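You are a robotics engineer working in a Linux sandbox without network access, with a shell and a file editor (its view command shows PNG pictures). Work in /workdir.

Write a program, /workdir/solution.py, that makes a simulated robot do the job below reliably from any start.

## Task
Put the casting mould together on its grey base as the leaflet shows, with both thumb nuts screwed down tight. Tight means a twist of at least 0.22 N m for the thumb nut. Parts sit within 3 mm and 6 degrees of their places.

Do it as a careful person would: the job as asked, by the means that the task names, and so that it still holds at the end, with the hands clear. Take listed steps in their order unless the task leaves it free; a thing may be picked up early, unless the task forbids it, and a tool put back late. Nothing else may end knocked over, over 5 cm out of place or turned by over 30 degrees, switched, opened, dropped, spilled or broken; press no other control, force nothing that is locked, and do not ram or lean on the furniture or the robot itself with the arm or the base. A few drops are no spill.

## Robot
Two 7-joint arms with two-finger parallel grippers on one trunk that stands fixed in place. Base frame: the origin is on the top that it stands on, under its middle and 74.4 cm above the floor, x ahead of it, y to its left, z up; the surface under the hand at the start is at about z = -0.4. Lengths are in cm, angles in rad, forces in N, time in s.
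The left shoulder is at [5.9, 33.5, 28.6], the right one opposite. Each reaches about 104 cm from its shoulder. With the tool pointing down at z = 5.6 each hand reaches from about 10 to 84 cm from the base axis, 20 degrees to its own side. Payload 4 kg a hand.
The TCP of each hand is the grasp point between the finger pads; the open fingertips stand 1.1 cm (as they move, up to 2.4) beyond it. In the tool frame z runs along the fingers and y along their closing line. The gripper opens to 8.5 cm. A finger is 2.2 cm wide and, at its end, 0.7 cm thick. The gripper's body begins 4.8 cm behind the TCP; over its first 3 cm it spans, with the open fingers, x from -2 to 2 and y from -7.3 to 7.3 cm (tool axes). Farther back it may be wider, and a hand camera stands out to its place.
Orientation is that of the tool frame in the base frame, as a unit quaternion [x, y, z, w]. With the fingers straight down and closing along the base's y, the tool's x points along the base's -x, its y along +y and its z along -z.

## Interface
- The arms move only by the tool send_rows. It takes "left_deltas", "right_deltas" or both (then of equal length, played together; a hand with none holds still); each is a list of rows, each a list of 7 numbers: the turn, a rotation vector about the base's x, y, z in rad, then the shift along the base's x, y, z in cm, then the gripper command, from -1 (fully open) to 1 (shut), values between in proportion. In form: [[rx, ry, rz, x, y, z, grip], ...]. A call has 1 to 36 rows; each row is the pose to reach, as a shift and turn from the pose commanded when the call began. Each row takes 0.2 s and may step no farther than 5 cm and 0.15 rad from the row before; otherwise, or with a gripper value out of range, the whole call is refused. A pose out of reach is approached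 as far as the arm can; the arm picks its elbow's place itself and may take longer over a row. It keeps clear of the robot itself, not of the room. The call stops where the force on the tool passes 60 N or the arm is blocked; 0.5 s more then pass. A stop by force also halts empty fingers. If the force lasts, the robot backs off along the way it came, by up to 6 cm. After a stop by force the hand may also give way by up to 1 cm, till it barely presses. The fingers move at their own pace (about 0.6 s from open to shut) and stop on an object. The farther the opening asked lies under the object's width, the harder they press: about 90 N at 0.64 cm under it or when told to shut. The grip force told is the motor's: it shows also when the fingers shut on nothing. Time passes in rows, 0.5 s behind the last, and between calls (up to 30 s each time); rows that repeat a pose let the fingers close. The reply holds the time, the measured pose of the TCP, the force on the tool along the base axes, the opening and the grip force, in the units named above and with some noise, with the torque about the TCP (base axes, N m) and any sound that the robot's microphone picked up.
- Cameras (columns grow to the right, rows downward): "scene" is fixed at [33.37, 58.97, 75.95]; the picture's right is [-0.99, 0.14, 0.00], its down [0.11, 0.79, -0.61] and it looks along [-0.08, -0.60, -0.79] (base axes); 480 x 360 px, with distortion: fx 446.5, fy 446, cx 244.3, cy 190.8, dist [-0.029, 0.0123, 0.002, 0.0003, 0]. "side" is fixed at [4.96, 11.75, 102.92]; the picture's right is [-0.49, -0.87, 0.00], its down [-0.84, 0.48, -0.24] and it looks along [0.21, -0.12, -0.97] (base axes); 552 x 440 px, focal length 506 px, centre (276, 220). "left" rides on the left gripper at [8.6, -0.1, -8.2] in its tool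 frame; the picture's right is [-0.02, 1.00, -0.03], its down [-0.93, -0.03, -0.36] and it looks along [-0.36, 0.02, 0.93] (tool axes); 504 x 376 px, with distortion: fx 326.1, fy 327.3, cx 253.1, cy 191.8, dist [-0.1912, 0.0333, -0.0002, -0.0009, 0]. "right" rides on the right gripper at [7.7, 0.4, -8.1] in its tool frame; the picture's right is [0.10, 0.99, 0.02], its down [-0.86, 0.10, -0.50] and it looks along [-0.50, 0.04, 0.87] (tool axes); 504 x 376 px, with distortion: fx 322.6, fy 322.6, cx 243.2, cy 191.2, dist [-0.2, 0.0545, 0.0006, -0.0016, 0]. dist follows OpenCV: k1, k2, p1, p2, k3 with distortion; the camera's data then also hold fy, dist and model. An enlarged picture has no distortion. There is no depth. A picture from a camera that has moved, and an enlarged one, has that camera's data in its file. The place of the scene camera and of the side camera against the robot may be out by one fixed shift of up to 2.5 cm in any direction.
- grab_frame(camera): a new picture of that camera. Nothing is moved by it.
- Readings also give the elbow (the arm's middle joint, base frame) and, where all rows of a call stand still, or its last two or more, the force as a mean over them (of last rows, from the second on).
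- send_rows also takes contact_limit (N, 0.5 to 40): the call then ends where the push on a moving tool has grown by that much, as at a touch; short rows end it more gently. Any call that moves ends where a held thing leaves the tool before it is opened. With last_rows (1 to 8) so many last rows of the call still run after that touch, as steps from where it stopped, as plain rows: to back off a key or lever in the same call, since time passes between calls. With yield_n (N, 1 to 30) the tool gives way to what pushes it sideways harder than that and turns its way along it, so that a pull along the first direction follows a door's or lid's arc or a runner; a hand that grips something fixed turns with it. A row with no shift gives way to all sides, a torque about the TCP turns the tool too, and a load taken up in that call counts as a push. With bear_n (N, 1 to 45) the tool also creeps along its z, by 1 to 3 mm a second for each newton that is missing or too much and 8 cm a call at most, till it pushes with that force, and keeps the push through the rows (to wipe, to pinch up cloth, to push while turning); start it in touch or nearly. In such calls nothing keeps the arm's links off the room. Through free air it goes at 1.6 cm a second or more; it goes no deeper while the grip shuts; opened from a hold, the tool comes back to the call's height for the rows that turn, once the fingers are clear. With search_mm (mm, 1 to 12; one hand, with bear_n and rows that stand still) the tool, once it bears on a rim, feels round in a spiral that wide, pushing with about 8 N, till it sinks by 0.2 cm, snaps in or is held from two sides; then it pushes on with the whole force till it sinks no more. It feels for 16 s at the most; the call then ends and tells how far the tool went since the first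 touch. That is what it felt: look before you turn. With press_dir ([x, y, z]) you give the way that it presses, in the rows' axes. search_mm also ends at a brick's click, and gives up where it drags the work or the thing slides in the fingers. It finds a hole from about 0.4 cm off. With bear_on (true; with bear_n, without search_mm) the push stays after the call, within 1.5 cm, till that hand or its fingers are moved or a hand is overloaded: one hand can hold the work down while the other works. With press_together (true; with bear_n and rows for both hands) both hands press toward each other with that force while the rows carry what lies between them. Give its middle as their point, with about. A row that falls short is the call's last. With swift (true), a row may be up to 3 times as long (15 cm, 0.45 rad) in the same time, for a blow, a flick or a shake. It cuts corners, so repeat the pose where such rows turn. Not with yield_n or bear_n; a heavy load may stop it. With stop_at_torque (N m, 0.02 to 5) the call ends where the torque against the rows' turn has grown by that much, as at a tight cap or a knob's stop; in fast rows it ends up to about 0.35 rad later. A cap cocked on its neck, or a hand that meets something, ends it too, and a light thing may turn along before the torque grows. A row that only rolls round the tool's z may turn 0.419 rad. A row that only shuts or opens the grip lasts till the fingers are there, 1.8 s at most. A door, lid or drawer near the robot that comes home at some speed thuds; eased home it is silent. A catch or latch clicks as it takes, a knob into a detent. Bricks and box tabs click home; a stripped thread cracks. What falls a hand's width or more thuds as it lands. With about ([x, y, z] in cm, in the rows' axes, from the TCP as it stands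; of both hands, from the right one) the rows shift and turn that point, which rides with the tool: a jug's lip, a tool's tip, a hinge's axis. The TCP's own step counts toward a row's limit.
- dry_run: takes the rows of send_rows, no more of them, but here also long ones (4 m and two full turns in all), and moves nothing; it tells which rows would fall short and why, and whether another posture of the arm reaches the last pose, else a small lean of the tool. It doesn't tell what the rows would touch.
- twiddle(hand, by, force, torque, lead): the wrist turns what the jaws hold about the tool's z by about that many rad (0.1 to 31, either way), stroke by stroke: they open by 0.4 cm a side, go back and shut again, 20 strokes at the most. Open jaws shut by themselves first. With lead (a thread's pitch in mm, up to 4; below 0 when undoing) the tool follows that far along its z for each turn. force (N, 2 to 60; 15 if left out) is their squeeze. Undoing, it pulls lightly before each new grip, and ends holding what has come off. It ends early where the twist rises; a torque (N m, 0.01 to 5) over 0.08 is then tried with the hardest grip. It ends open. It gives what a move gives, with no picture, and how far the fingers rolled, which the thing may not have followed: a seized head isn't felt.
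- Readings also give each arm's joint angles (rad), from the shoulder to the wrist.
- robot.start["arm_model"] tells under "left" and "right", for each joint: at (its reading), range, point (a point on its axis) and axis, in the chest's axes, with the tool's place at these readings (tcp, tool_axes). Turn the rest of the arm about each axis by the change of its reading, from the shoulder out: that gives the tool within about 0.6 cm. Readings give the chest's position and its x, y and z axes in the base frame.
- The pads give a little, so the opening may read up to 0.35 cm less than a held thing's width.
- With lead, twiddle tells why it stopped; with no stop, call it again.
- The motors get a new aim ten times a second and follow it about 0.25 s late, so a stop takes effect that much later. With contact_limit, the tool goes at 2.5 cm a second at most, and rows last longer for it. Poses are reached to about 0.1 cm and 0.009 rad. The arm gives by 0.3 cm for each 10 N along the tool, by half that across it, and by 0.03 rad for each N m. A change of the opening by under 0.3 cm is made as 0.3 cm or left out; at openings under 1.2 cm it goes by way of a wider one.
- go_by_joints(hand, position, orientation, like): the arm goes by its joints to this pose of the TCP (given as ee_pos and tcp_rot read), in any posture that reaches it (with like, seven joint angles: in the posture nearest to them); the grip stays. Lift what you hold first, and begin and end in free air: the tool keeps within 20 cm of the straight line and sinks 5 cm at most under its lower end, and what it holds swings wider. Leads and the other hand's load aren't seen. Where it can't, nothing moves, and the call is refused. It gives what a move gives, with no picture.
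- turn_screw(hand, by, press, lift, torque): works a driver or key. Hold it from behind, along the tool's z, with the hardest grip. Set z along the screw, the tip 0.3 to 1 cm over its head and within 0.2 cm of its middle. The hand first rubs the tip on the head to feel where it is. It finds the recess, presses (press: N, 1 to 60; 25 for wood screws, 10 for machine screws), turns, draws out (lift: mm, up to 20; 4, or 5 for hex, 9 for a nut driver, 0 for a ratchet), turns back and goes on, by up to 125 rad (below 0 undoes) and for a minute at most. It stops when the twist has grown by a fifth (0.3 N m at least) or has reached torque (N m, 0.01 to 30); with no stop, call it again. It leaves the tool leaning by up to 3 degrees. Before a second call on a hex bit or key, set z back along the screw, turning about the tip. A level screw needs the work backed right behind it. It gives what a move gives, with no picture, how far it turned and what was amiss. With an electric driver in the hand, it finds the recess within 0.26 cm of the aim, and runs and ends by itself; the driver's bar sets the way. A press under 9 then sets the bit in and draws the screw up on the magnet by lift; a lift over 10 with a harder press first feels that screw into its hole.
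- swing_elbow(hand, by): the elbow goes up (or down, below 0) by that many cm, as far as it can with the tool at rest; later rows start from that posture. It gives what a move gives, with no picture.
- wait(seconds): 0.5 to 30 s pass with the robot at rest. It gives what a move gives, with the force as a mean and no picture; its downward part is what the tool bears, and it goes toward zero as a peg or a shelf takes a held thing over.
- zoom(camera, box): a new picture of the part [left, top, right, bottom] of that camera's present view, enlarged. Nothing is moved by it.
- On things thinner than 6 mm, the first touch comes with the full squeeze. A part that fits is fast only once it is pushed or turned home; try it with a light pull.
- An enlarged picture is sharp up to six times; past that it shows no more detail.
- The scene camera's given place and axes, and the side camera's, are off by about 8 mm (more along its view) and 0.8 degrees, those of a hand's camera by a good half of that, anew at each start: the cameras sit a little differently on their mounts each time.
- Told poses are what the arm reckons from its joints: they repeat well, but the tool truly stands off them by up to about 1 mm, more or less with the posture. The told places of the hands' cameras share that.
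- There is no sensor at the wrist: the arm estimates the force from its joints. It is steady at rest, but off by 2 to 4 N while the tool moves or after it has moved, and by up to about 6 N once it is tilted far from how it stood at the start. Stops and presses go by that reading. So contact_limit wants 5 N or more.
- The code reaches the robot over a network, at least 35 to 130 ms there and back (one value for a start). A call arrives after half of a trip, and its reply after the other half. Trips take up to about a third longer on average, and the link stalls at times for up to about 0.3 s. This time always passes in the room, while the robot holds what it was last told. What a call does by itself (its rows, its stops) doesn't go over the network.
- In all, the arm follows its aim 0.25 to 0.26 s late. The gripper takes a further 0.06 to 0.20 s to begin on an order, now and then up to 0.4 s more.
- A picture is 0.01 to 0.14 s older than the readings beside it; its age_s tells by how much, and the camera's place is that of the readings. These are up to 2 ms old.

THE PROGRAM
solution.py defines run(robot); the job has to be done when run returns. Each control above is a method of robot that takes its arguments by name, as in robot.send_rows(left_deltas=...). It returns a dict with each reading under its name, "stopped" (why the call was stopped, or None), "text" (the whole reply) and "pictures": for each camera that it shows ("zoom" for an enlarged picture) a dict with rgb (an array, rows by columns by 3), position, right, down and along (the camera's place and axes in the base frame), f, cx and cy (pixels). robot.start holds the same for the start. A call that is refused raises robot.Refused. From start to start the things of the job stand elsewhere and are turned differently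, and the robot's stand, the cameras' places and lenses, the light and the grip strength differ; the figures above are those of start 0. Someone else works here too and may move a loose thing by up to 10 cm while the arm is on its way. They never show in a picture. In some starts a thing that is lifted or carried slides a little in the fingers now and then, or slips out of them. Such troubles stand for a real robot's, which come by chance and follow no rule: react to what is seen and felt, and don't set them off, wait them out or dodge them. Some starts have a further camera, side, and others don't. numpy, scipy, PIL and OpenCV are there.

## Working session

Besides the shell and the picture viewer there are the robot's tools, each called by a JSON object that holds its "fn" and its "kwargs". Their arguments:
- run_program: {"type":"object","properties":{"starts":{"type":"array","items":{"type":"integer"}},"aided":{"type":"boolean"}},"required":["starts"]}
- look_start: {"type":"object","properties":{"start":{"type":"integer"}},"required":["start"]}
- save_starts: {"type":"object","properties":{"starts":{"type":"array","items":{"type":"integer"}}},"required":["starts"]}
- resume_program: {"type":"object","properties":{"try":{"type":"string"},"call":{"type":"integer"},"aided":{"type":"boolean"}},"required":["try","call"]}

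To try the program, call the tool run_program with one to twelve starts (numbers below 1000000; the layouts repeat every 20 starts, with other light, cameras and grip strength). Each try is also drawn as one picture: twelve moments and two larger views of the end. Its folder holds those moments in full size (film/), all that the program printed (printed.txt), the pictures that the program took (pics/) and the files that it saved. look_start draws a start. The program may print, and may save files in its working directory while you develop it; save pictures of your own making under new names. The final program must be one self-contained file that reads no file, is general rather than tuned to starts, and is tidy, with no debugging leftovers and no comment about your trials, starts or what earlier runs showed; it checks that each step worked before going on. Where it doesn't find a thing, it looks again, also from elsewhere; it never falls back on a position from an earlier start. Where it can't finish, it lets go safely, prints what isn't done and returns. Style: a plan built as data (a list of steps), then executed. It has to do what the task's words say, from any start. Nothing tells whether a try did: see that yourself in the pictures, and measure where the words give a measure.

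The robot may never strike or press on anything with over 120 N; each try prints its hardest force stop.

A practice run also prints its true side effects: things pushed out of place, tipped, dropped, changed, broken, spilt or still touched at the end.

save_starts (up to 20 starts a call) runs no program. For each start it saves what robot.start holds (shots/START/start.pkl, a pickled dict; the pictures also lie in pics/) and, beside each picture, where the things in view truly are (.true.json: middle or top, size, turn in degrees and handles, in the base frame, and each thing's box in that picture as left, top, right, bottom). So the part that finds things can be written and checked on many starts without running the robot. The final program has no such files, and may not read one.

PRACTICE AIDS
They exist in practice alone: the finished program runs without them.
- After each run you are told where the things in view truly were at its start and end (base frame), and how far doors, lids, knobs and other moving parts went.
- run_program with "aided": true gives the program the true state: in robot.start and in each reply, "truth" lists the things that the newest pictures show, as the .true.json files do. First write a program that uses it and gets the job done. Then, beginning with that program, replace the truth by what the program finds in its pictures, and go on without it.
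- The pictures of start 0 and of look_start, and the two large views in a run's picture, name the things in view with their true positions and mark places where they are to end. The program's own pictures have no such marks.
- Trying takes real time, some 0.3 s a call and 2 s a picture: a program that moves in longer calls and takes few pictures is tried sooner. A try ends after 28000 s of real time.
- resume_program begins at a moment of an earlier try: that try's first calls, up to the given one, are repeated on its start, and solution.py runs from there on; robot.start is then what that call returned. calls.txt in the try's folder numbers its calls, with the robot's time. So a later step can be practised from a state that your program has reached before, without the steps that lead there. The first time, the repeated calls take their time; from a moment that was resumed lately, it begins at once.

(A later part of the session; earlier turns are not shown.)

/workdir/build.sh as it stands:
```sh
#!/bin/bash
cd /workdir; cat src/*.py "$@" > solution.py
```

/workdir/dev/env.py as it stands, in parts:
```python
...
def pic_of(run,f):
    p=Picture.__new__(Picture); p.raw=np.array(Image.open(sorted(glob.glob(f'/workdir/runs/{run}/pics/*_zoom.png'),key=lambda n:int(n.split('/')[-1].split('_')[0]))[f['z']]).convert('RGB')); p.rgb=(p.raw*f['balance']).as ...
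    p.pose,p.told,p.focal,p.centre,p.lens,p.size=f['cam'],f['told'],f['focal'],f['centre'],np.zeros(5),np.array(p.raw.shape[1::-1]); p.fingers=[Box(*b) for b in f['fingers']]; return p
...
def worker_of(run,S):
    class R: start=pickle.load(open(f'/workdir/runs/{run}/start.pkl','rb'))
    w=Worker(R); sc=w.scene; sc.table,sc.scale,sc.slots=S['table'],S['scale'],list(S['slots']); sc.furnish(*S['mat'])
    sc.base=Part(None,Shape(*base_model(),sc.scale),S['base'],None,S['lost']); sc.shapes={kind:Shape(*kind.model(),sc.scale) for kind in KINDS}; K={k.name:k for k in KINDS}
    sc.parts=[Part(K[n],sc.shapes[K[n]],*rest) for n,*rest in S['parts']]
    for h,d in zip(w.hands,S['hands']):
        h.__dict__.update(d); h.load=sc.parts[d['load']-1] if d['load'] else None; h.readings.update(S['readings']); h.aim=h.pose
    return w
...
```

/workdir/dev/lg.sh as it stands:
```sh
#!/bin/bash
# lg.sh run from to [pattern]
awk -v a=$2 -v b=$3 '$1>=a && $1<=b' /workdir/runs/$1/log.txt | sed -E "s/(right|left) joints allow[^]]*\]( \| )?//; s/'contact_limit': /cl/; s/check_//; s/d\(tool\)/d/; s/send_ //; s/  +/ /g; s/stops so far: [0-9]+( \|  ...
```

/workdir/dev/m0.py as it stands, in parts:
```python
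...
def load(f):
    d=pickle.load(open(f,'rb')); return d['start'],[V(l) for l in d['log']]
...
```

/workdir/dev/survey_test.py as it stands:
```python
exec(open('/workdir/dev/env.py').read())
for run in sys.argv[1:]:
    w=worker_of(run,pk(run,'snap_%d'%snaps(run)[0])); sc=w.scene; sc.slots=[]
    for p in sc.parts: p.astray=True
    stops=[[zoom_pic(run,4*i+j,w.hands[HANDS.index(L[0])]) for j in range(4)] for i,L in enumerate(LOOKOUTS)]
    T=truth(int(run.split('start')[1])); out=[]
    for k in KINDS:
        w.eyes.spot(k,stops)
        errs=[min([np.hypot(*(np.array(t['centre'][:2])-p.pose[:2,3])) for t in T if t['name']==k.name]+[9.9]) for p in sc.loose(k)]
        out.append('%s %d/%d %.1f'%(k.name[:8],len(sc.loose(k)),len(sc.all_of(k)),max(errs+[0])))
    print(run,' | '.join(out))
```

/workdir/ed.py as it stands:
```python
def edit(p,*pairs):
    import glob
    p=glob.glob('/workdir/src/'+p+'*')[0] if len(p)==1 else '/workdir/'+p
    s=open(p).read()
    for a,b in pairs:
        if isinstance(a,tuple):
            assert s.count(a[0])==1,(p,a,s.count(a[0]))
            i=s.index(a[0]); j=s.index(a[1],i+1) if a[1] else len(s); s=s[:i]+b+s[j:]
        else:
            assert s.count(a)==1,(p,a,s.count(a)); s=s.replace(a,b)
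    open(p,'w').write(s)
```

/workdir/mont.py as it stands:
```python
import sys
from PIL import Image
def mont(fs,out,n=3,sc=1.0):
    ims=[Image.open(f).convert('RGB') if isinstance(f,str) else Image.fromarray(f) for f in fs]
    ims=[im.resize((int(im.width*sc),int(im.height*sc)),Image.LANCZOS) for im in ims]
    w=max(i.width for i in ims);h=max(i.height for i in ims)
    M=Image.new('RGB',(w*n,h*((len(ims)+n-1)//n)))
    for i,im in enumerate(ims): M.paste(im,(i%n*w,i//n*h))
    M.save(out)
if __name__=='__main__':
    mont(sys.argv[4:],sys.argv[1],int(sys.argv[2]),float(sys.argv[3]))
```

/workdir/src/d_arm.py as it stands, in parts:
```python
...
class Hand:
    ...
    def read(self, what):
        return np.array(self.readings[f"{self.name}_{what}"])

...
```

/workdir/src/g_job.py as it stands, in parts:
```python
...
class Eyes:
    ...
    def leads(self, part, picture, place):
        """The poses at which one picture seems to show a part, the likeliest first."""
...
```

View /workdir/v/a.png

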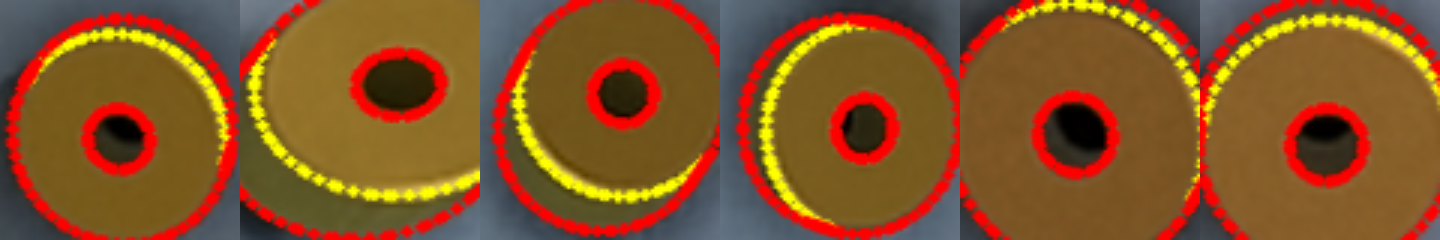

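```bash
cd /workdir && PYTHONPATH=. python3 - <<'E'
from ed import edit
edit('g',("result.support > 0.78 and","result.support > 0.72 and"))
E
python3 dev/survey_test.py 017_start{0,1,6} && ./build.sh dev/tail_log.py
cat > dev/leads_test.py <<'E'
exec(open('/workdir/dev/env.py').read())
run=sys.argv[1]
for f in sorted(glob.glob(f'/workdir/runs/{run}/leads_*.pkl')):
    D=pickle.load(open(f,'rb')); w=worker_of(run,D['state']); part=w.scene.parts[D['part']]; p=pic_of(run,D['pic']); t=time.time()
    L=w.eyes.leads(part,p,D['place']); print(f[-8:],part.kind.name,len(L),[ (P[:3,3],P[2,:3]) for P in L[:2]],'%.1fs'%(time.time()-t))
E
python3 dev/leads_test.py 017_start0;python3 dev/leads_test.py 017_start6
```

```text
017_start0 pouring  1/1 0.2 | mould wa 4/4 0.2 | blue div 1/1 0.2 | yellow d 1/1 0.2 | round co 2/2 0.3 | square c 2/2 0.2 | thumb nu 2/2 9.9 | corner p 4/4 0.3
017_start1 pouring  1/1 0.1 | mould wa 3/4 0.1 | blue div 1/1 0.0 | yellow d 1/1 0.0 | round co 2/2 0.1 | square c 2/2 0.1 | thumb nu 2/2 9.9 | corner p 4/4 0.0
017_start6 pouring  1/1 0.0 | mould wa 3/4 0.1 | blue div 1/1 0.0 | yellow d 1/1 0.0 | round co 2/2 0.0 | square c 2/2 0.1 | thumb nu 2/2 9.9 | corner p 4/4 0.1
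_131.pkl round core 0 [] 0.8s
_124.pkl round core 2 [(array([42.365, 16.835,  1.122]), array([ 0.021, -0.016,  1.   ])), (array([38.955, 22.758,  1.077]), array([ 0.018, -0.003,  1.   ]))] 1.2s
```

{"fn": "run_program", "kwargs": {"starts": [0,1,2,3,4,6]}}

```text
start 0: the program ran to its end; ended at 1288 s after 576 calls; force stops 0; side effects: none; picture: runs/018_start0/film.png
truly, at the start (base frame, cm): mould base middle [29.0, 7.9, 3.9], turned -84.0 degrees; round core middle [43.8, -4.0, 0.7], turned 135.0 degrees; corner post middle [24.9, -46.3, 2.5], turned 35.0 degrees; square core middle [31.2, -39.7, 0.7], turned -107.0 degrees; corner post middle [44.0, -13.3, 2.5], turned 122.0 degrees; square core middle [35.8, -6.3, 0.7], turned 2.0 degrees; corner post middle [19.6, -43.9, 2.5], turned 98.0 degrees; round core middle [45.4, 10.4, 0.7], turned 158.0 degrees; corner post middle [14.2, -0.3, 2.5], turned 147.0 degrees; mould wall middle [23.6, 32.0, 2.7], turned 75.0 degrees; mould wall middle [26.8, 31.1, 2.7], turned 75.0 degrees; mould wall middle [30.0, 30.3, 2.7], turned 75.0 degrees; mould wall middle [33.2, 29.4, 2.7], turned 75.0 degrees; blue divider middle [39.7, 27.6, 2.7], turned 75.0 degrees; yellow divider middle [36.4, 28.5, 2.7], turned 75.0 degrees; pouring collar middle [22.2, -21.3, 0.1], turned -76.0 degrees
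truly, at the end (base frame, cm): mould base middle [29.0, 7.9, 3.9], turned -84.0 degrees; round core middle [32.1, 5.4, 2.7], turned 141.0 degrees; corner post middle [35.2, 2.9, 3.4], turned 6.0 degrees; square core middle [31.5, 11.0, 2.7], turned -84.0 degrees; corner post middle [34.0, 14.1, 3.4], turned -174.0 degrees; square core middle [26.5, 4.8, 2.7], turned 5.0 degrees; corner post middle [22.8, 12.9, 3.4], turned -84.0 degrees; round core middle [25.9, 10.4, 2.7], turned 164.0 degrees; corner post middle [23.9, 1.7, 3.4], turned -174.0 degrees; mould wall middle [34.7, 8.5, 4.0], turned 96.0 degrees; mould wall middle [23.4, 7.3, 4.0], turned 96.0 degrees; mould wall middle [29.6, 2.3, 4.0], turned 6.0 degrees; mould wall middle [28.5, 13.5, 4.0], turned 6.0 degrees; blue divider middle [29.1, 7.9, 4.0], turned 96.0 degrees; yellow divider middle [29.1, 7.9, 4.0], turned 6.0 degrees; pouring collar middle [29.0, 7.8, 6.8], turned -84.0 degrees
draw both nuts snug: a thumb nut is stuck above the collar
The mould is put together, with both thumb nuts tight.

start 1: the program ran to its end; ended at 1049 s after 553 calls; force stops 0; side effects: none; picture: runs/018_start1/film.png
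truly, at the start (base frame, cm): mould base middle [26.6, 18.4, 3.8], turned -80.0 degrees; round core middle [38.1, 29.9, 0.4], turned 108.0 degrees; corner post middle [51.7, -14.4, 2.3], turned -165.0 degrees; square core middle [37.8, -7.9, 0.4], turned -88.0 degrees; corner post middle [47.2, -16.2, 2.3], turned 98.0 degrees; square core middle [1.9, 19.7, 0.4], turned -95.0 degrees; corner post middle [12.9, -24.1, 2.3], turned 38.0 degrees; round core middle [42.9, -0.4, 0.4], turned 67.0 degrees; corner post middle [32.6, -24.7, 2.3], turned -78.0 degrees; mould wall middle [16.6, 40.3, 2.5], turned 99.0 degrees; mould wall middle [20.2, 40.8, 2.5], turned 99.0 degrees; mould wall middle [23.7, 41.4, 2.5], turned 99.0 degrees; mould wall middle [27.2, 42.0, 2.5], turned 99.0 degrees; blue divider middle [30.7, 42.6, 2.5], turned 99.0 degrees; yellow divider middle [34.2, 43.2, 2.5], turned 99.0 degrees; pouring collar middle [19.3, -10.2, -0.2], turned -77.0 degrees
truly, at the end (base frame, cm): mould base middle [26.6, 18.4, 3.8], turned -80.0 degrees; round core middle [23.1, 20.9, 2.5], turned 140.0 degrees; corner post middle [21.7, 11.5, 3.3], turned -80.0 degrees; square core middle [24.1, 15.0, 2.5], turned -80.0 degrees; corner post middle [33.7, 13.5, 3.3], turned 100.0 degrees; square core middle [29.1, 22.0, 2.5], turned -170.0 degrees; corner post middle [31.6, 25.5, 3.3], turned 10.0 degrees; round core middle [30.1, 16.0, 2.5], turned 102.0 degrees; corner post middle [19.6, 23.4, 3.3], turned -80.0 degrees; mould wall middle [25.7, 24.4, 3.9], turned 10.0 degrees; mould wall middle [32.6, 19.6, 3.9], turned 100.0 degrees; mould wall middle [20.7, 17.5, 3.9], turned 100.0 degrees; mould wall middle [27.8, 12.5, 3.9], turned -170.0 degrees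; blue divider middle [26.7, 18.5, 3.9], turned 100.0 degrees; yellow divider middle [26.7, 18.5, 3.9], turned 10.0 degrees; pouring collar middle [26.7, 18.4, 6.9], turned 100.0 degrees
lay the collar over the studs: the mould is not where it was
lay the collar over the studs: the mould was not found
lay the collar over the studs: the mould was not found
lay the collar over the studs: the mould was not found
lay the collar over the studs: the mould was not found
lay the collar over the studs: the mould was not found
lay the collar over the studs: the mould was not found
lay the collar over the studs: the mould was not found
lay the collar over the studs: the mould was not found
lay the collar over the studs: the mould was not found
lay the collar over the studs: the mould was not found
lay the collar over the studs: the mould was not found
Not done: lay the collar over the studs; start the thumb nuts on the studs; run both nuts down to the collar; draw both nuts snug; tighten both nuts; take the hands clear

start 2: the program ran to its end; ended at 1859 s after 1412 calls; force stops 0; side effects: none; picture: runs/018_start2/film.png
truly, at the start (base frame, cm): mould base middle [29.1, 8.0, 3.5], turned -82.0 degrees; round core middle [1.8, -12.5, 0.2], turned 4.0 degrees; corner post middle [13.7, -11.1, 2.1], turned 96.0 degrees; square core middle [41.1, 20.4, 0.2], turned 101.0 degrees; corner post middle [27.7, -40.5, 2.1], turned 175.0 degrees; square core middle [41.8, 10.5, 0.2], turned 125.0 degrees; corner post middle [34.9, -25.7, 2.1], turned -51.0 degrees; round core middle [35.6, -12.7, 0.2], turned -51.0 degrees; corner post middle [37.7, -17.6, 2.1], turned -128.0 degrees; mould wall middle [19.9, 32.4, 2.3], turned 90.0 degrees; mould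 wall middle [23.3, 32.4, 2.3], turned 90.0 degrees; mould wall middle [26.8, 32.4, 2.3], turned 90.0 degrees; mould wall middle [30.3, 32.4, 2.3], turned 90.0 degrees; blue divider middle [37.3, 32.5, 2.3], turned -90.0 degrees; yellow divider middle [33.8, 32.5, 2.3], turned -90.0 degrees; pouring collar middle [24.4, -20.0, -0.4], turned -89.0 degrees
truly, at the end (base frame, cm): mould base middle [29.2, 8.0, 3.5], turned -82.0 degrees; round core middle [32.5, 5.4, 2.3], turned 100.0 degrees; corner post middle [24.1, 1.3, 3.1], turned 98.0 degrees; square core middle [31.7, 11.2, 2.3], turned 98.0 degrees; corner post middle [22.5, 13.0, 3.1], turned -82.0 degrees; square core middle [26.6, 4.7, 2.3], turned 98.0 degrees; corner post middle [34.2, 14.6, 3.1], turned 8.0 degrees; round core middle [25.8, 10.5, 2.3], turned 24.0 degrees; corner post middle [35.8, 2.9, 3.1], turned -82.0 degrees; mould wall middle [35.0, 8.8, 3.6], turned 97.0 degrees; mould wall middle [23.4, 7.2, 3.6], turned 98.0 degrees; mould wall middle [30.1, 2.0, 3.6], turned 8.0 degrees; mould wall middle [28.4, 13.9, 3.6], turned 8.0 degrees; blue divider middle [37.3, 32.5, 2.3], turned -90.0 degrees; yellow divider middle [33.8, 32.5, 2.3], turned -90.0 degrees; pouring collar middle [24.4, -20.0, -0.4], turned -89.0 degrees
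slide the walls into the posts: a mould wall slipped out of the fingers
hang the blue divider in the walls: a blue divider does not go in
hang the blue divider in the walls: a blue divider does not go in
hang the blue divider in the walls: a blue divider does not go in
hang the blue divider in the walls: a blue divider does not go in
hang the blue divider in the walls: a blue divider does not go in
hang the blue divider in the walls: a blue divider does not go in
hang the blue divider in the walls: a blue divider does not go in
hang the blue divider in the walls: a blue divider does not go in
hang the blue divider in the walls: a blue divider does not go in
hang the blue divider in the walls: a blue divider does not go in
hang the blue divider in the walls: a blue divider does not go in
hang the blue divider in the walls: a blue divider does not go in
Not done: hang the blue divider in the walls; cross it with the yellow divider; lay the collar over the studs; start the thumb nuts on the studs; run both nuts down to the collar; draw both nuts snug; tighten both nuts; take the hands clear

start 3: the program ran to its end; ended at 1345 s after 571 calls; force stops 0; side effects: none; picture: runs/018_start3/film.png
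truly, at the start (base frame, cm): mould base middle [26.1, 20.8, 3.9], turned -84.0 degrees; round core middle [40.5, 30.5, 0.3], turned -89.0 degrees; corner post middle [13.4, -13.4, 2.4], turned 3.0 degrees; square core middle [41.7, -9.8, 0.3], turned 11.0 degrees; corner post middle [38.8, 8.3, 2.4], turned 55.0 degrees; square core middle [10.0, 15.5, 0.3], turned -65.0 degrees; corner post middle [47.2, 2.5, 2.4], turned -41.0 degrees; round core middle [42.2, 23.4, 0.3], turned -147.0 degrees; corner post middle [40.5, 0.9, 2.4], turned 80.0 degrees; mould wall middle [17.0, 42.1, 2.6], turned 104.0 degrees; mould wall middle [20.6, 42.9, 2.6], turned 104.0 degrees; mould wall middle [24.3, 43.8, 2.6], turned 104.0 degrees; mould wall middle [27.9, 44.7, 2.6], turned 104.0 degrees; blue divider middle [35.2, 46.5, 2.6], turned -76.0 degrees; yellow divider middle [31.6, 45.6, 2.6], turned -76.0 degrees; pouring collar middle [29.3, -6.3, -0.3], turned -80.0 degrees
truly, at the end (base frame, cm): mould base middle [26.1, 20.8, 3.9], turned -84.0 degrees; round core middle [29.6, 18.0, 2.6], turned -85.0 degrees; corner post middle [31.8, 27.8, 3.4], turned -174.0 degrees; square core middle [28.9, 24.3, 2.6], turned 6.0 degrees; corner post middle [20.5, 13.8, 3.4], turned 96.0 degrees; square core middle [23.2, 17.3, 2.6], turned -84.0 degrees; corner post middle [19.2, 26.5, 3.4], turned 6.0 degrees; round core middle [22.6, 23.6, 2.6], turned -165.0 degrees; corner post middle [33.1, 15.1, 3.4], turned 96.0 degrees; mould wall middle [25.5, 27.1, 4.0], turned 6.0 degrees; mould wall middle [32.5, 21.5, 4.0], turned 96.0 degrees; mould wall middle [19.9, 20.0, 4.0], turned 96.0 degrees; mould wall middle [26.9, 14.4, 4.0], turned 6.0 degrees; blue divider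 middle [26.2, 20.7, 4.0], turned -84.0 degrees; yellow divider middle [26.3, 20.7, 4.0], turned -173.0 degrees; pouring collar middle [26.1, 20.8, 7.2], turned -84.0 degrees
The mould is put together, with both thumb nuts tight.

start 4: the program ran to its end; ended at 1449 s after 649 calls; force stops 0; side effects: none; picture: runs/018_start4/film.png
truly, at the start (base frame, cm): mould base middle [26.7, 7.0, 4.3], turned -85.0 degrees; round core middle [6.9, 8.6, 0.6], turned -80.0 degrees; corner post middle [35.3, -34.3, 2.8], turned -56.0 degrees; square core middle [40.0, 12.1, 0.6], turned 106.0 degrees; corner post middle [48.3, -27.7, 2.8], turned 48.0 degrees; square core middle [40.9, 5.7, 0.6], turned -88.0 degrees; corner post middle [44.6, -10.3, 2.8], turned 173.0 degrees; round core middle [44.4, -18.4, 0.6], turned -72.0 degrees; corner post middle [15.5, -9.9, 2.8], turned -152.0 degrees; mould wall middle [17.1, 29.3, 3.0], turned 96.0 degrees; mould wall middle [20.9, 29.8, 3.0], turned 96.0 degrees; mould wall middle [24.8, 30.2, 3.0], turned 96.0 degrees; mould wall middle [28.6, 30.6, 3.0], turned 96.0 degrees; blue divider middle [36.2, 31.5, 3.0], turned -84.0 degrees; yellow divider middle [32.4, 31.0, 3.0], turned -84.0 degrees; pouring collar middle [29.1, -19.4, 0.0], turned -79.0 degrees
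truly, at the end (base frame, cm): mould base middle [26.7, 7.0, 4.3], turned -85.0 degrees; round core middle [23.2, 10.0, 3.0], turned -75.0 degrees; corner post middle [19.7, 12.9, 3.8], turned 95.0 degrees; square core middle [23.8, 3.5, 3.0], turned 95.0 degrees; corner post middle [32.6, 14.1, 3.8], turned 95.0 degrees; square core middle [29.7, 10.6, 3.0], turned -85.0 degrees; corner post middle [33.8, 1.1, 3.8], turned -175.0 degrees; round core middle [30.2, 4.1, 3.0], turned -22.0 degrees; corner post middle [20.9, -0.1, 3.8], turned -175.0 degrees; mould wall middle [26.2, 13.5, 4.5], turned -174.0 degrees; mould wall middle [33.3, 7.7, 4.5], turned 95.0 degrees; mould wall middle [20.3, 6.4, 4.5], turned 95.0 degrees; mould wall middle [27.4, 0.5, 4.5], turned 5.0 degrees; blue divider middle [26.8, 7.0, 4.5], turned -85.0 degrees; yellow divider middle [26.8, 7.1, 4.5], turned -174.0 degrees; pouring collar middle [26.7, 7.0, 7.7], turned -85.0 degrees
slide the walls into the posts: a mould wall slipped out of the fingers
run both nuts down to the collar: a thumb nut does not go down
The mould is put together, with both thumb nuts tight.

start 6: the program ran to its end; ended at 1050 s after 549 calls; force stops 0; side effects: none; picture: runs/018_start6/film.png
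truly, at the start (base frame, cm): mould base middle [27.9, 15.5, 4.4], turned -83.0 degrees; round core middle [39.1, 22.7, 1.0], turned -29.0 degrees; corner post middle [15.0, 14.5, 3.0], turned 162.0 degrees; square core middle [36.1, -3.5, 1.0], turned -178.0 degrees; corner post middle [42.6, -23.8, 3.0], turned 80.0 degrees; square core middle [45.3, -16.8, 1.0], turned -8.0 degrees; corner post middle [19.0, -35.5, 3.0], turned 0.0 degrees; round core middle [42.6, 16.8, 1.0], turned -64.0 degrees; corner post middle [34.5, -33.9, 3.0], turned 47.0 degrees; mould wall middle [18.6, 43.2, 3.2], turned 81.0 degrees; mould wall middle [22.0, 42.6, 3.2], turned 81.0 degrees; mould wall middle [25.5, 42.1, 3.2], turned 81.0 degrees; mould wall middle [29.0, 41.5, 3.2], turned 81.0 degrees; blue divider middle [32.4, 40.9, 3.2], turned 81.0 degrees; yellow divider middle [35.9, 40.4, 3.2], turned 81.0 degrees; pouring collar middle [20.3, -9.0, 0.5], turned 11.0 degrees
truly, at the end (base frame, cm): mould base middle [27.9, 15.5, 4.4], turned -83.0 degrees; round core middle [31.2, 12.9, 3.2], turned -45.0 degrees; corner post middle [21.3, 20.7, 4.0], turned -173.0 degrees; square core middle [25.3, 12.1, 3.2], turned -173.0 degrees; corner post middle [34.5, 10.3, 4.0], turned 97.0 degrees; square core middle [30.5, 18.8, 3.2], turned 7.0 degrees; corner post middle [33.1, 22.1, 4.0], turned -173.0 degrees; round core middle [24.6, 18.0, 3.2], turned -61.0 degrees; corner post middle [22.7, 8.9, 4.0], turned -173.0 degrees; mould wall middle [28.6, 9.6, 4.5], turned 7.0 degrees; mould wall middle [33.8, 16.2, 4.5], turned 97.0 degrees; mould wall middle [22.0, 14.8, 4.5], turned 97.0 degrees; mould wall middle [27.2, 21.4, 4.5], turned 7.0 degrees; blue divider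 middle [28.0, 15.6, 4.5], turned 97.0 degrees; yellow divider middle [28.0, 15.6, 4.5], turned 7.0 degrees; pouring collar middle [27.9, 15.5, 7.5], turned 97.0 degrees
stand the posts in their sockets: the left arm refused go_by_joints: it found no way there; nothing moved
lay the collar over the studs: the mould is not where it was
lay the collar over the studs: the mould was not found
lay the collar over the studs: the mould was not found
lay the collar over the studs: the mould was not found
lay the collar over the studs: the mould was not found
lay the collar over the studs: the mould was not found
lay the collar over the studs: the mould was not found
lay the collar over the studs: the mould was not found
lay the collar over the studs: the mould was not found
lay the collar over the studs: the mould was not found
lay the collar over the studs: the mould was not found
lay the collar over the studs: the mould was not found
Not done: lay the collar over the studs; start the thumb nuts on the studs; run both nuts down to the collar; draw both nuts snug; tighten both nuts; take the hands clear
```

```bash
cd /workdir; for s in 0 1 2 3 4 6; do echo == $s; grep -E "SETBACK|LEADS|CONFIRM|SALV|MEET|END" runs/018_start$s/log.txt | head -9| cut -c1-170; done
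```

```text
== 0
536 1188 SETBACK a thumb nut is stuck above the collar
576 1288 END cpu 125
== 1
439 728 SETBACK the mould is not where it was
452 760 SETBACK the mould was not found
462 788 SETBACK the mould was not found
472 817 SETBACK the mould was not found
482 846 SETBACK the mould was not found
492 875 SETBACK the mould was not found
502 903 SETBACK the mould was not found
512 931 SETBACK the mould was not found
522 959 SETBACK the mould was not found
== 2
313 514 SETBACK a mould wall slipped out of the fingers
318 525 LEADS mould wall at 27,32: 16 26.83,32.02,2.20 up 0.00,0.00,1.00 cpu 6.7
322 536 CONFIRM 26.87,32.04,2.09 up 0.00,0.00,-1.00 0.61/0.66/65 0.66/0.60/66 cpu 1.3
322 536 SALVAGE mould wall right cost 0.49 (0.42) tilt 165 w 0.5 from 26.9,32.0,2.1 cpu 1.4
332 554 MEET 2.84 left cost 0.00 (0.61) tilt 0 w 0.5 from 36.8,14.4,23.9 cpu 3.6
491 784 SETBACK a blue divider does not go in
574 886 SETBACK a blue divider does not go in
655 974 SETBACK a blue divider does not go in
738 1075 SETBACK a blue divider does not go in
== 3
571 1345 END cpu 126
== 4
368 605 SETBACK a mould wall slipped out of the fingers
373 616 LEADS mould wall at 17,29: 8 19.91,31.27,9.89 up -0.05,1.00,-0.02 cpu 5.8
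376 629 CONFIRM none 0.50/1.00/3 0.51/1.00/15 cpu 1.3
380 640 CONFIRM 16.76,29.15,2.99 up 0.00,-0.18,0.98 0.91/0.65/102 0.86/0.60/83 cpu 1.6
587 1293 SETBACK a thumb nut does not go down
649 1449 END cpu 136
== 6
235 373 SETBACK the left arm refused go_by_joints: it found no way there; nothing moved
434 736 SETBACK the mould is not where it was
448 766 SETBACK the mould was not found
458 795 SETBACK the mould was not found
468 823 SETBACK the mould was not found
478 851 SETBACK the mould was not found
488 879 SETBACK the mould was not found
498 907 SETBACK the mould was not found
508 935 SETBACK the mould was not found
```

View /workdir/runs/018_start2/film.png

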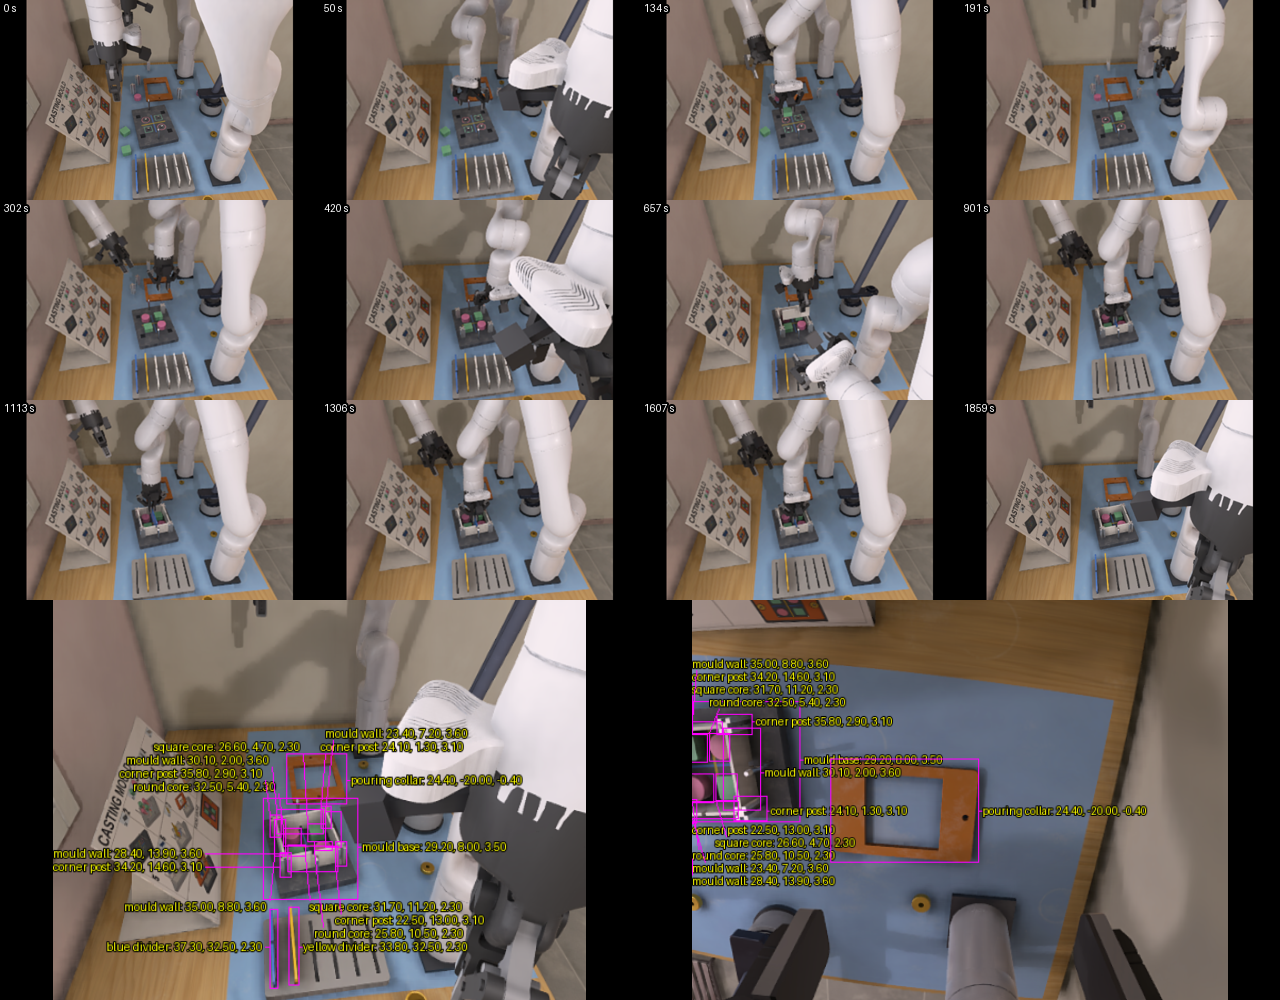

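```bash
cd /workdir && dev/lg.sh 018_start2 305 372 . 170; python3 mont.py v/a.png 2 1.3 runs/018_start2/c0322*.jpg runs/018_start4/c0380*.jpg
```

```text
305 503 L go_by -> 22.24,58.21,41.84 F 2,-2,-1 w 8.50 g 0 q -0.95,-0.10,0.04,1.60,0.00,1.55,0.82 dq 0.05 
306 507 R go_by -> 26.95,29.92,15.98 F 3,-0,0 w 8.50 g 0 q 1.25,0.99,-0.01,0.72,0.01,1.42,0.32 dq 0.01 
307 507 fit loose wall 0.94/0.64 d -8,-10,-0 0,-0,2
308 508 R 1x 0.00,0.00,0.00 -> 26.96,29.92,16.03 F 3,-0,1 w 1.64 g 0 
309 510 R 5x -0.07,0.09,-7.77 -> 26.89,30.04,8.17 F 2,1,1 w 1.64 g 0 
310 510 fit loose wall 1.00/0.96 d 0,2,0 0,-0,-1
311 512 R 10x 0.01,-0.02,-2.97 {cl8} -> 26.88,30.04,5.24 F 3,-2,1 w 1.64 g 0 T 0.36,0.43,0.03 
311 512 SINK -2,3,1 F 3,-2,1
312 514 R 1x 0.00,0.00,0.00 -> 26.97,30.02,5.30 F 2,-1,2 w 0.47 g 75 
313 514 SETBACK a mould wall slipped out of the fingers
313 514 RAISED send_rows 26.96,29.97,8.23 w 0.00
314 516 R 1x 0.00,0.00,0.00 -> 26.96,29.97,8.22 F -1,-0,1 w 1.68 g 0 
315 518 R 4x 0.02,-0.04,7.77 -> 26.98,29.96,16.02 F 2,-1,1 w 1.68 g 0 
316 521 R go_by -> 35.45,-27.63,41.91 F 2,-1,2 w 1.68 g 0 q 0.18,-0.10,0.01,1.60,0.00,1.55,0.32 dq 0.01 
317 525 L go_by -> 29.61,36.90,26.33 F 0,1,-0 w 8.50 g 0 q -0.68,-0.06,-0.07,2.13,-0.36,1.20,1.71 dq 0.08 
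318 525 LEADS mould wall at 27,32: 16 26.83,32.02,2.20 up 0.00,0.00,1.00 cpu 6.7
320 533 R 1x 0.00,0.00,0.00 -> 35.49,-27.59,41.88 F 2,-1,2 w 8.50 g 0 
321 536 R go_by -> 37.34,15.18,26.04 F 1,2,1 w 8.50 g 0 q 0.67,0.47,-0.02,1.64,-0.81,0.87,-0.03 dq 0.02 
322 536 CONFIRM 26.87,32.04,2.09 up 0.00,0.00,-1.00 0.61/0.66/65 0.66/0.60/66 cpu 1.3
322 536 GRASP mould wall none cpu 0.1
322 536 GRASP mould wall none cpu 0.1
322 536 SALVAGE mould wall right cost 0.49 (0.42) tilt 165 w 0.5 from 26.9,32.0,2.1 cpu 1.4
323 541 L go_by -> 22.26,58.20,41.86 F 2,-2,-2 w 8.50 g 0 q -0.94,-0.10,0.06,1.60,0.00,1.55,1.70 dq 0.06 
324 544 R go_by -> 26.84,33.02,16.06 F 1,2,0 w 8.50 g 0 q 1.23,0.86,0.00,1.04,-0.10,1.00,0.39 dq 0.00 
325 544 fit loose wall 0.99/0.91 d -15,1,-0 0,0,-4
326 546 R 1x 0.00,0.00,0.00 -> 26.85,33.02,16.13 F 1,2,0 w 1.68 g 0 
327 547 R 5x 0.04,0.84,-7.89 -> 26.88,33.80,8.21 F 2,2,2 w 1.68 g 0 
328 547 fit loose wall 0.76/0.37 d 7,-0,0 0,0,-0
329 550 R 11x -0.00,0.09,-3.01 {cl8} -> 26.93,33.92,5.18 F 2,0,2 w 1.68 g 0 T 0.00,0.32,0.18 
329 550 SINK 5,-0,-2 F 2,0,2
330 551 R 1x 0.00,0.00,0.00 -> 26.93,33.90,5.15 F 2,1,3 w 0.47 g 75 
331 552 R 4x 0.01,-0.01,3.03 -> 26.89,33.88,8.30 F 1,-0,2 w 0.47 g 75 
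332 554 R 4x -0.04,-0.92,7.85 -> 26.88,32.96,16.08 F 2,-1,2 w 0.47 g 75 
332 554 PUT none cpu 0.0
332 554 PUT none cpu 0.0
332 554 MEET 2.84 left cost 0.00 (0.61) tilt 0 w 0.5 from 36.8,14.4,23.9 cpu 3.6
332 554 ROUTE 3 cpu 0.2
333 560 R go_by -> 31.01,13.89,22.86 F 2,0,2 w 0.47 g 75 q 0.80,0.62,-0.33,1.29,0.03,1.26,0.17 dq 0.01 
334 563 R go_by -> 26.54,-12.02,22.89 F 1,2,1 w 0.47 g 75 q 0.55,0.79,0.08,1.49,-0.31,1.91,-0.42 dq 0.01 
335 565 R go_by -> 44.63,-20.73,20.63 F 2,2,2 w 0.47 g 75 q 0.07,0.71,0.39,1.60,-0.79,1.65,-0.82 dq 0.01 
336 567 R go_by -> 39.78,1.32,21.04 F 0,0,2 w 0.47 g 75 q 0.11,1.08,-0.02,1.78,-1.33,1.71,-1.23 dq 0.02 
337 571 L go_by -> 36.44,27.83,28.62 F -1,1,-1 w 8.50 g 0 q -0.78,0.55,-0.01,2.16,-0.93,1.58,1.80 dq 0.01 
338 573 R 7x -4.11,10.12,1.06 -> 35.72,11.44,22.11 F 1,1,-1 w 0.47 g 75 
340 573 fit held wall 0.76/1.00 d 13,4,-28 2,2,-1
341 574 L 1x 0.00,0.00,0.00 -> 36.44,27.85,28.61 F -1,1,-1 w 1.68 g 0 
342 576 L 5x 1.23,-7.00,-1.76 -> 37.62,20.80,26.83 F 0,1,-0 w 1.68 g 0 
344 576 fit held wall 0.75/1.00 d 7,0,-6 -3,-21,-0
345 579 L 14x 0.75,-3.96,-0.96 {cl8} -> 38.42,16.83,25.84 F -1,0,0 w 1.68 g 0 T 0.04,0.17,0.04 
345 579 SINK 2,-3,-5 F -1,0,0
346 580 L 1x 0.00,0.00,0.00 -> 38.41,16.83,25.84 F -1,-0,1 w 0.47 g 75 
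347 582 R 1x 0.00,0.00,0.00 -> 35.76,11.41,22.10 F 1,1,-0 w 1.48 g 0 
348 584 R 5x 1.54,-3.64,-0.37 -> 37.31,7.76,21.76 F 1,4,-1 w 1.48 g 0 
349 585 R 4x 2.57,-6.46,-0.66 -> 39.85,1.34,21.14 F -0,3,-1 w 1.48 g 0 
350 587 L 6x -0.75,4.31,1.06 -> 37.62,21.22,26.97 F -1,-2,-3 w 0.47 g 75 
351 588 L 4x -1.18,6.66,1.64 -> 36.48,27.88,28.60 F -1,-2,-2 w 0.47 g 75 
351 588 PUT 1.17 30.0,2.1,3.7 cpu 0.0
352 593 R go_by -> 35.52,-27.65,41.81 F 2,-1,2 w 1.48 g 0 q 0.18,-0.10,0.01,1.60,-0.01,1.55,-1.22 dq 0.01 
352 593 ROUTE 1 cpu 0.1
353 598 L go_by -> 46.66,4.37,30.52 F 2,1,-2 w 0.47 g 74 q 0.66,0.16,0.03,1.80,0.04,0.72,1.84 dq 0.04 
354 600 L go_by -> 27.59,1.83,15.97 F 1,-1,-1 w 0.47 g 75 q 0.98,0.35,0.02,1.96,-0.01,0.83,2.06 dq 0.02 
355 601 R 1x 0.00,0.00,0.00 -> 35.52,-27.64,41.88 F 1,-1,2 w 8.46 g 0 
356 604 R go_by -> 36.92,-12.07,22.67 F 3,-0,1 w 8.46 g 0 q 0.13,0.35,-0.01,1.91,-0.61,1.17,-1.09 dq 0.01 
357 604 fit l M 0.90/0.71 d 2,0,1 -1,-1,-1
358 604 fit r M 0.87/0.89 d 2,-5,-10 -1,1,1
358 604 fit held wall 0.86/0.91 d 2,-0,-16 -4,13,-7
358 604 fit sight_seat post 0.97/0.74 d 1,0,0 -0,-0,-8
358 604 fit sight_seat post 0.94/0.77 d 1,-0,-0 -0,-0,-5
359 606 L 4x 0.01,-0.04,-3.46 -> 27.60,1.75,12.53 F 1,-0,2 w 0.47 g 75 
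360 606 fit l M 0.88/0.56 d -2,-1,-2 0,-1,-1
361 606 fit r M 0.85/0.71 d 4,-6,-8 -0,1,0
361 606 fit held wall 0.84/0.88 d -1,1,1 2,1,1
361 606 fit sight_seat post 0.97/0.74 d 0,-0,0 0,0,5
361 606 fit sight_seat post 0.97/0.72 d 0,-0,0 0,-0,-0
362 608 L 3x -0.04,-0.01,-0.62 -> 27.63,1.71,11.84 F 2,-1,1 w 0.47 g 75 
363 610 L 36x -0.03,0.02,-5.69 {cl8} -> 27.55,1.69,11.16 F 1,-2,1 w 0.47 g 75 T 0.25,0.19,0.02 stopped in row 9 (left hand): the force on the tool changed by as much as w
363 610 SINK -1,-7,498 stop F 1,-2,1
364 612 L 3x 0.00,0.00,1.00 -> 27.49,1.74,12.14 F 1,-2,-3 w 0.47 g 75 
365 612 fit l M 0.89/0.55 d -0,-1,-0 1,-1,1
366 612 fit r M 0.86/0.71 d 5,-6,-7 -1,1,-0
366 612 fit held wall 0.78/0.87 d 1,-1,0 1,-1,1
366 612 fit sight_seat post 0.96/0.74 d 0,0,0 -0,0,4
366 612 fit sight_seat post 0.96/0.73 d -0,-0,-0 -0,-0,-1
367 614 L 2x 0.05,0.03,-0.36 -> 27.60,1.80,11.73 F 0,-3,-0 w 0.47 g 75 
368 621 L 35x -0.01,-0.02,-5.58 {cl8} -> 27.64,1.78,6.47 F 1,-2,4 w 0.47 g 75 T 0.26,0.06,-0.03 
368 621 SINK 7,3,29 F 1,-2,4
369 622 L 1x 0.00,0.00,0.00 -> 27.64,1.80,6.46 F 0,-2,0 w 1.48 g 0 
370 624 L 4x 0.02,0.02,3.08 -> 27.59,1.79,9.27 F 2,-1,-3 w 1.48 g 0 
371 624 fit l M 0.87/0.49 d -0,-0,1 -0,0,-2
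372 624 fit r M 0.62/0.65 d 5,-4,-10 -1,3,2
372 624 fit seated wall 0.77/0.51 d -3,-6,1 -4,-5,-4
```

View /workdir/v/a.png

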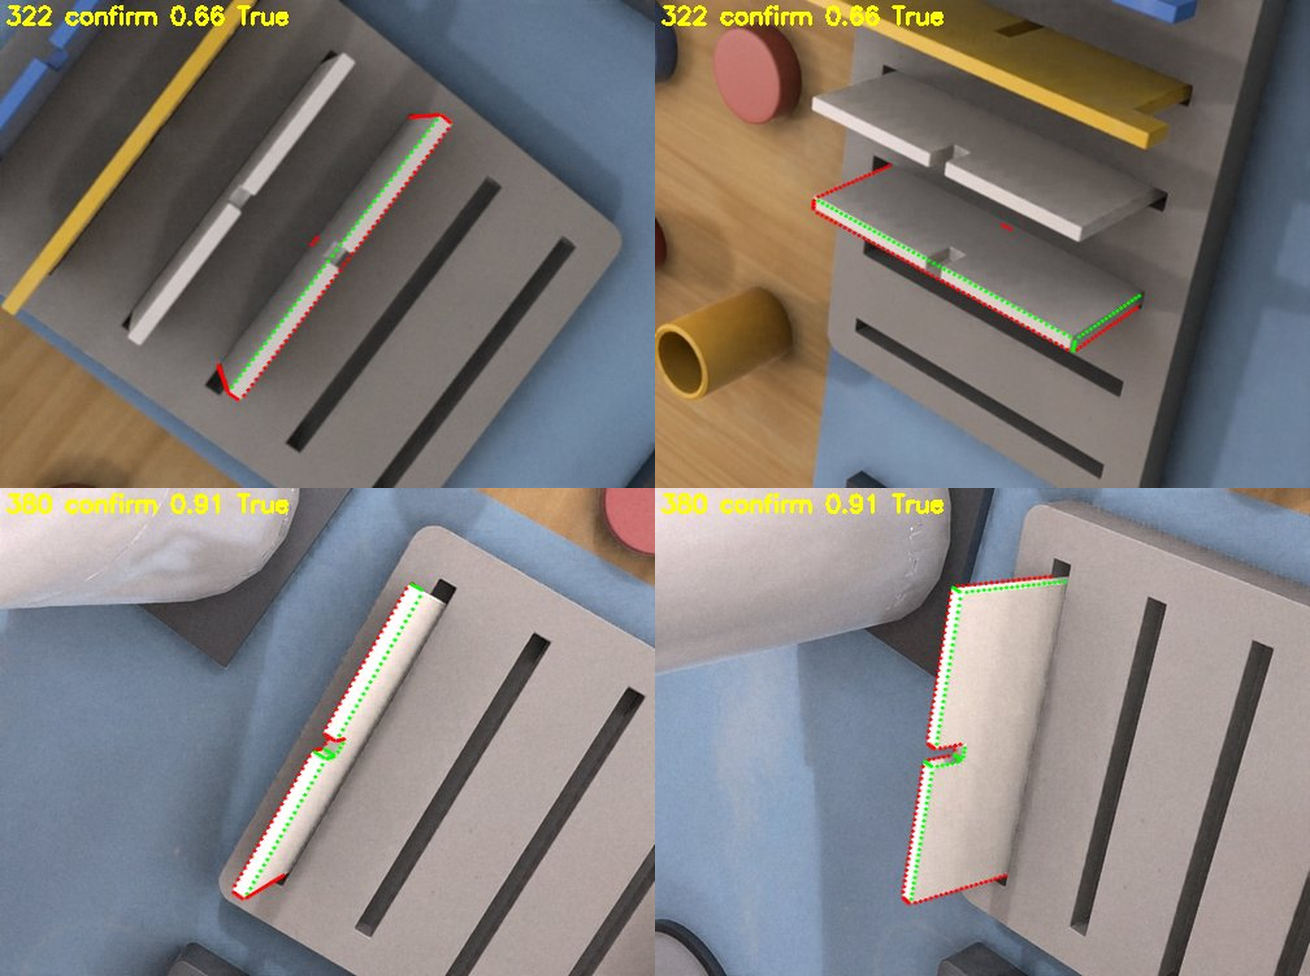

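```bash
cd /workdir && dev/lg.sh 018_start1 428 440 "fit|SINK" 170; dev/lg.sh 018_start6 423 435 "fit|SINK" 170; python3 mont.py v/a.png 3 1 runs/018_start1/o0439*.jpg runs/018_start6/o0434*.jpg $(ls runs/018_start6/o0430*.jpg | head -3) $(ls runs/018_start6/pics/*zoom.png | tail -6 | head -1); dev/lg.sh 018_start0 440 600 "twidd|NUTGAP|SETB|nut" 330
```

```text
430 717 fit l M 0.78/0.40 d -2,1,-1 -1,-0,-1
431 717 fit r M 0.86/0.35 d 0,-14,9 -0,-2,4
431 717 fit held collar 0.96/0.81 d 12,1,10 -5,-3,2
433 719 fit l M 0.78/0.38 d -2,-1,-2 -1,-1,0
434 719 fit r M 0.88/0.44 d 3,-13,9 2,-0,5
434 719 fit held collar 0.97/0.79 d -1,-4,-0 -1,-3,1
436 726 SINK 5,1,37 stop F 2,-1,-1
439 728 fit l M 0.40/0.78 d 3,0,-0 -0,-1,1
425 726 fit r M 0.92/0.40 d -5,3,-3 -0,1,1
426 726 fit l M 0.87/0.64 d 13,1,8 -0,2,-4
426 726 fit held collar 0.97/0.88 d 3,-2,-11 -3,2,-1
428 727 fit r M 0.93/0.38 d 1,5,3 -0,1,0
429 727 fit l M 0.89/0.62 d 11,-6,5 -0,1,-5
429 727 fit held collar 0.96/0.87 d 7,1,-5 2,-1,-2
431 734 SINK -0,4,42 stop F 0,-2,-0
434 736 fit r M 0.44/0.86 d -0,-6,-5 -1,2,0
441 714 fit loose nut 0.71/1.00 d 1,-1,2 -0,-0,0
451 736 fit held nut 0.80/0.73 d 4,1,-8 1,-13,0
454 738 fit held nut 0.83/0.74 d -2,-4,4 1,32,-2
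459 743 fit held nut 0.79/0.73 d 3,1,-2 3,-38,-1
462 769 R twidd {'by': 6.283185307179586, 'torque': 0.07, 'lead': 1.1555187456183578} -> 30.04,-0.77,10.56 F 1,-0,-3 w 4.05 g 0 T -0.01,0.18,0.06 fingers rolled: 6.283 | strokes: 3
465 771 fit seated nut 0.77/1.00 d 10,1,-6 7,-16,-0
466 774 GRASP thumb nut right cost 0.88 (0.59) tilt 0 w 2.8 from 9.7,19.0,0.3 cpu 0.3
472 787 fit loose nut 0.79/1.00 d 6,4,1 -0,0,-0
475 790 fit loose nut 0.66/1.00 d 6,-0,2 -0,0,0
483 801 fit held nut 0.73/0.76 d 1,-1,-0 -4,21,-1
486 803 fit held nut 0.75/0.77 d 4,-1,1 0,-39,-0
489 839 R twidd {'by': 6.283185307179586, 'torque': 0.07, 'lead': 1.1555187456183578} -> 28.11,16.58,10.61 F -0,-1,-1 w 4.08 g 0 T 0.06,-0.02,0.03 fingers rolled: 6.283 | strokes: 4
492 840 fit seated nut 0.76/1.00 d -2,-3,-12 7,23,0
496 844 fit nut nut 0.76/1.00 d -0,1,0 -0,-0,0
496 844 NUTGAP 0.549 cpu 0.8
498 910 R twidd {'by': 27.694656127650635, 'torque': 0.07, 'lead': 1.1555187456183578} -> 28.19,16.58,10.27 F -0,-1,-1 w 4.11 g 0 T 0.01,-0.05,0.15 fingers rolled: 15.01 | strokes: 6
500 910 fit nut nut 0.69/1.00 d -1,-3,-29 0,-0,-0
500 910 NUTGAP 0.259 cpu 0.8
502 970 R twidd {'by': 11.933024230170101, 'torque': 0.07, 'lead': 1.1555187456183578} -> 28.13,16.60,10.12 F -0,-0,-2 w 4.11 g 0 T -0.13,-0.07,0.14 fingers rolled: 11.938 | strokes: 5
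504 970 fit nut nut 0.76/1.00 d 3,2,-21 0,0,-0
504 970 NUTGAP 0.050 cpu 0.8
509 979 fit nut nut 0.78/1.00 d 0,-1,1 0,-0,-0
509 979 NUTGAP 0.532 cpu 0.8
511 1047 R twidd {'by': 26.758534826209786, 'torque': 0.07, 'lead': 1.1555187456183578} -> 29.90,-0.76,10.22 F 0,0,-2 w 4.11 g 0 T -0.14,0.15,-0.05 fingers rolled: 15.533 | strokes: 6
513 1047 fit nut nut 0.72/1.00 d -2,-2,-29 0,0,0
513 1047 NUTGAP 0.244 cpu 0.8
515 1107 R twidd {'by': 11.087769037921404, 'torque': 0.07, 'lead': 1.1555187456183578} -> 29.91,-0.78,10.07 F 0,-1,-1 w 4.08 g 0 T -0.12,0.22,-0.02 fingers rolled: 11.083 | strokes: 5
517 1107 fit nut nut 0.83/1.00 d 1,4,-20 0,-0,-0
517 1107 NUTGAP 0.045 cpu 0.8
523 1117 fit nut nut 0.80/1.00 d 1,0,-0 0,0,0
523 1117 NUTGAP 0.049 cpu 0.8
525 1149 R twidd {'by': 12.0, 'torque': 0.12, 'lead': 1.1555187456183578} -> 28.22,16.57,10.08 F 0,0,-2 w 4.08 g 0 T -0.24,0.08,0.04 fingers rolled: 3.927 | strokes: 4 | stopped: the twist at the wrist rose to the torque asked for
527 1149 fit nut nut 0.70/1.00 d 1,1,-3 -0,-0,0
527 1149 NUTGAP 0.022 cpu 0.7
532 1155 fit nut nut 0.81/1.00 d 1,0,-1 0,-0,-0
532 1155 NUTGAP 0.036 cpu 0.7
534 1188 R twidd {'by': 12.0, 'torque': 0.12, 'lead': 1.1555187456183578} -> 29.83,-0.75,9.96 F 2,-0,-2 w 4.11 g 0 T 0.05,0.27,-0.07 fingers rolled: 3.456 | strokes: 4 | stopped: the twist at the wrist rose to the torque asked for
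536 1188 fit nut nut 0.77/1.00 d -9,2,9 -0,0,0
536 1188 NUTGAP 0.123 cpu 0.7
536 1188 SETBACK a thumb nut is stuck above the collar
541 1195 fit nut nut 0.74/1.00 d 5,-0,-13 0,0,0
541 1195 NUTGAP -0.004 cpu 0.7
543 1211 R twidd {'by': 12.0, 'torque': 0.12, 'lead': 1.1555187456183578} -> 29.94,-0.84,9.98 F 2,-0,-1 w 4.11 g 0 T -0.02,0.48,-0.01 fingers rolled: 0.175 | strokes: 2 | stopped: the twist at the wrist rose to the torque asked for
545 1211 fit nut nut 0.73/1.00 d -1,-1,0 -0,-0,0
545 1211 NUTGAP -0.001 cpu 0.7
550 1217 fit nut nut 0.70/1.00 d -2,1,-4 0,0,-0
550 1217 NUTGAP -0.023 cpu 0.7
552 1233 R twidd {'by': 12.0, 'torque': 0.12, 'lead': 1.1555187456183578} -> 28.21,16.50,9.85 F 0,-0,-1 w 4.08 g 0 T -0.03,0.10,-0.03 fingers rolled: 0.0 | strokes: 2 | stopped: the twist at the wrist rose to the torque asked for
554 1233 fit nut nut 0.70/1.00 d -0,1,2 -0,0,0
554 1233 NUTGAP -0.007 cpu 0.7
559 1238 fit nut nut 0.75/1.00 d 1,1,-1 0,-0,0
559 1238 NUTGAP -0.006 cpu 0.7
561 1258 R twidd {'by': 12.0, 'torque': 0.35, 'lead': 1.1555187456183578} -> 29.88,-0.81,9.89 F 1,-0,-1 w 4.11 g 0 T -0.15,0.20,0.06 fingers rolled: 0.646 | strokes: 2 | stopped: the twist at the wrist rose to the torque asked for
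563 1258 fit nut nut 0.79/1.00 d 0,0,-1 0,0,-0
563 1258 NUTGAP -0.011 cpu 0.7
568 1264 fit nut nut 0.85/1.00 d 0,1,-1 0,0,0
568 1264 NUTGAP -0.022 cpu 0.7
570 1279 R twidd {'by': 12.0, 'torque': 0.35, 'lead': 1.1555187456183578} -> 28.15,16.54,9.97 F 1,-1,-2 w 4.08 g 0 T -0.07,0.30,-0.09 fingers rolled: 0.0 | strokes: 2 | stopped: the twist at the wrist rose to the torque asked for
572 1279 fit nut nut 0.74/1.00 d 0,0,2 -0,-0,0
572 1279 NUTGAP -0.006 cpu 0.7ls: cannot access 'runs/018_start6/o0430*.jpg': No such file or directory
```

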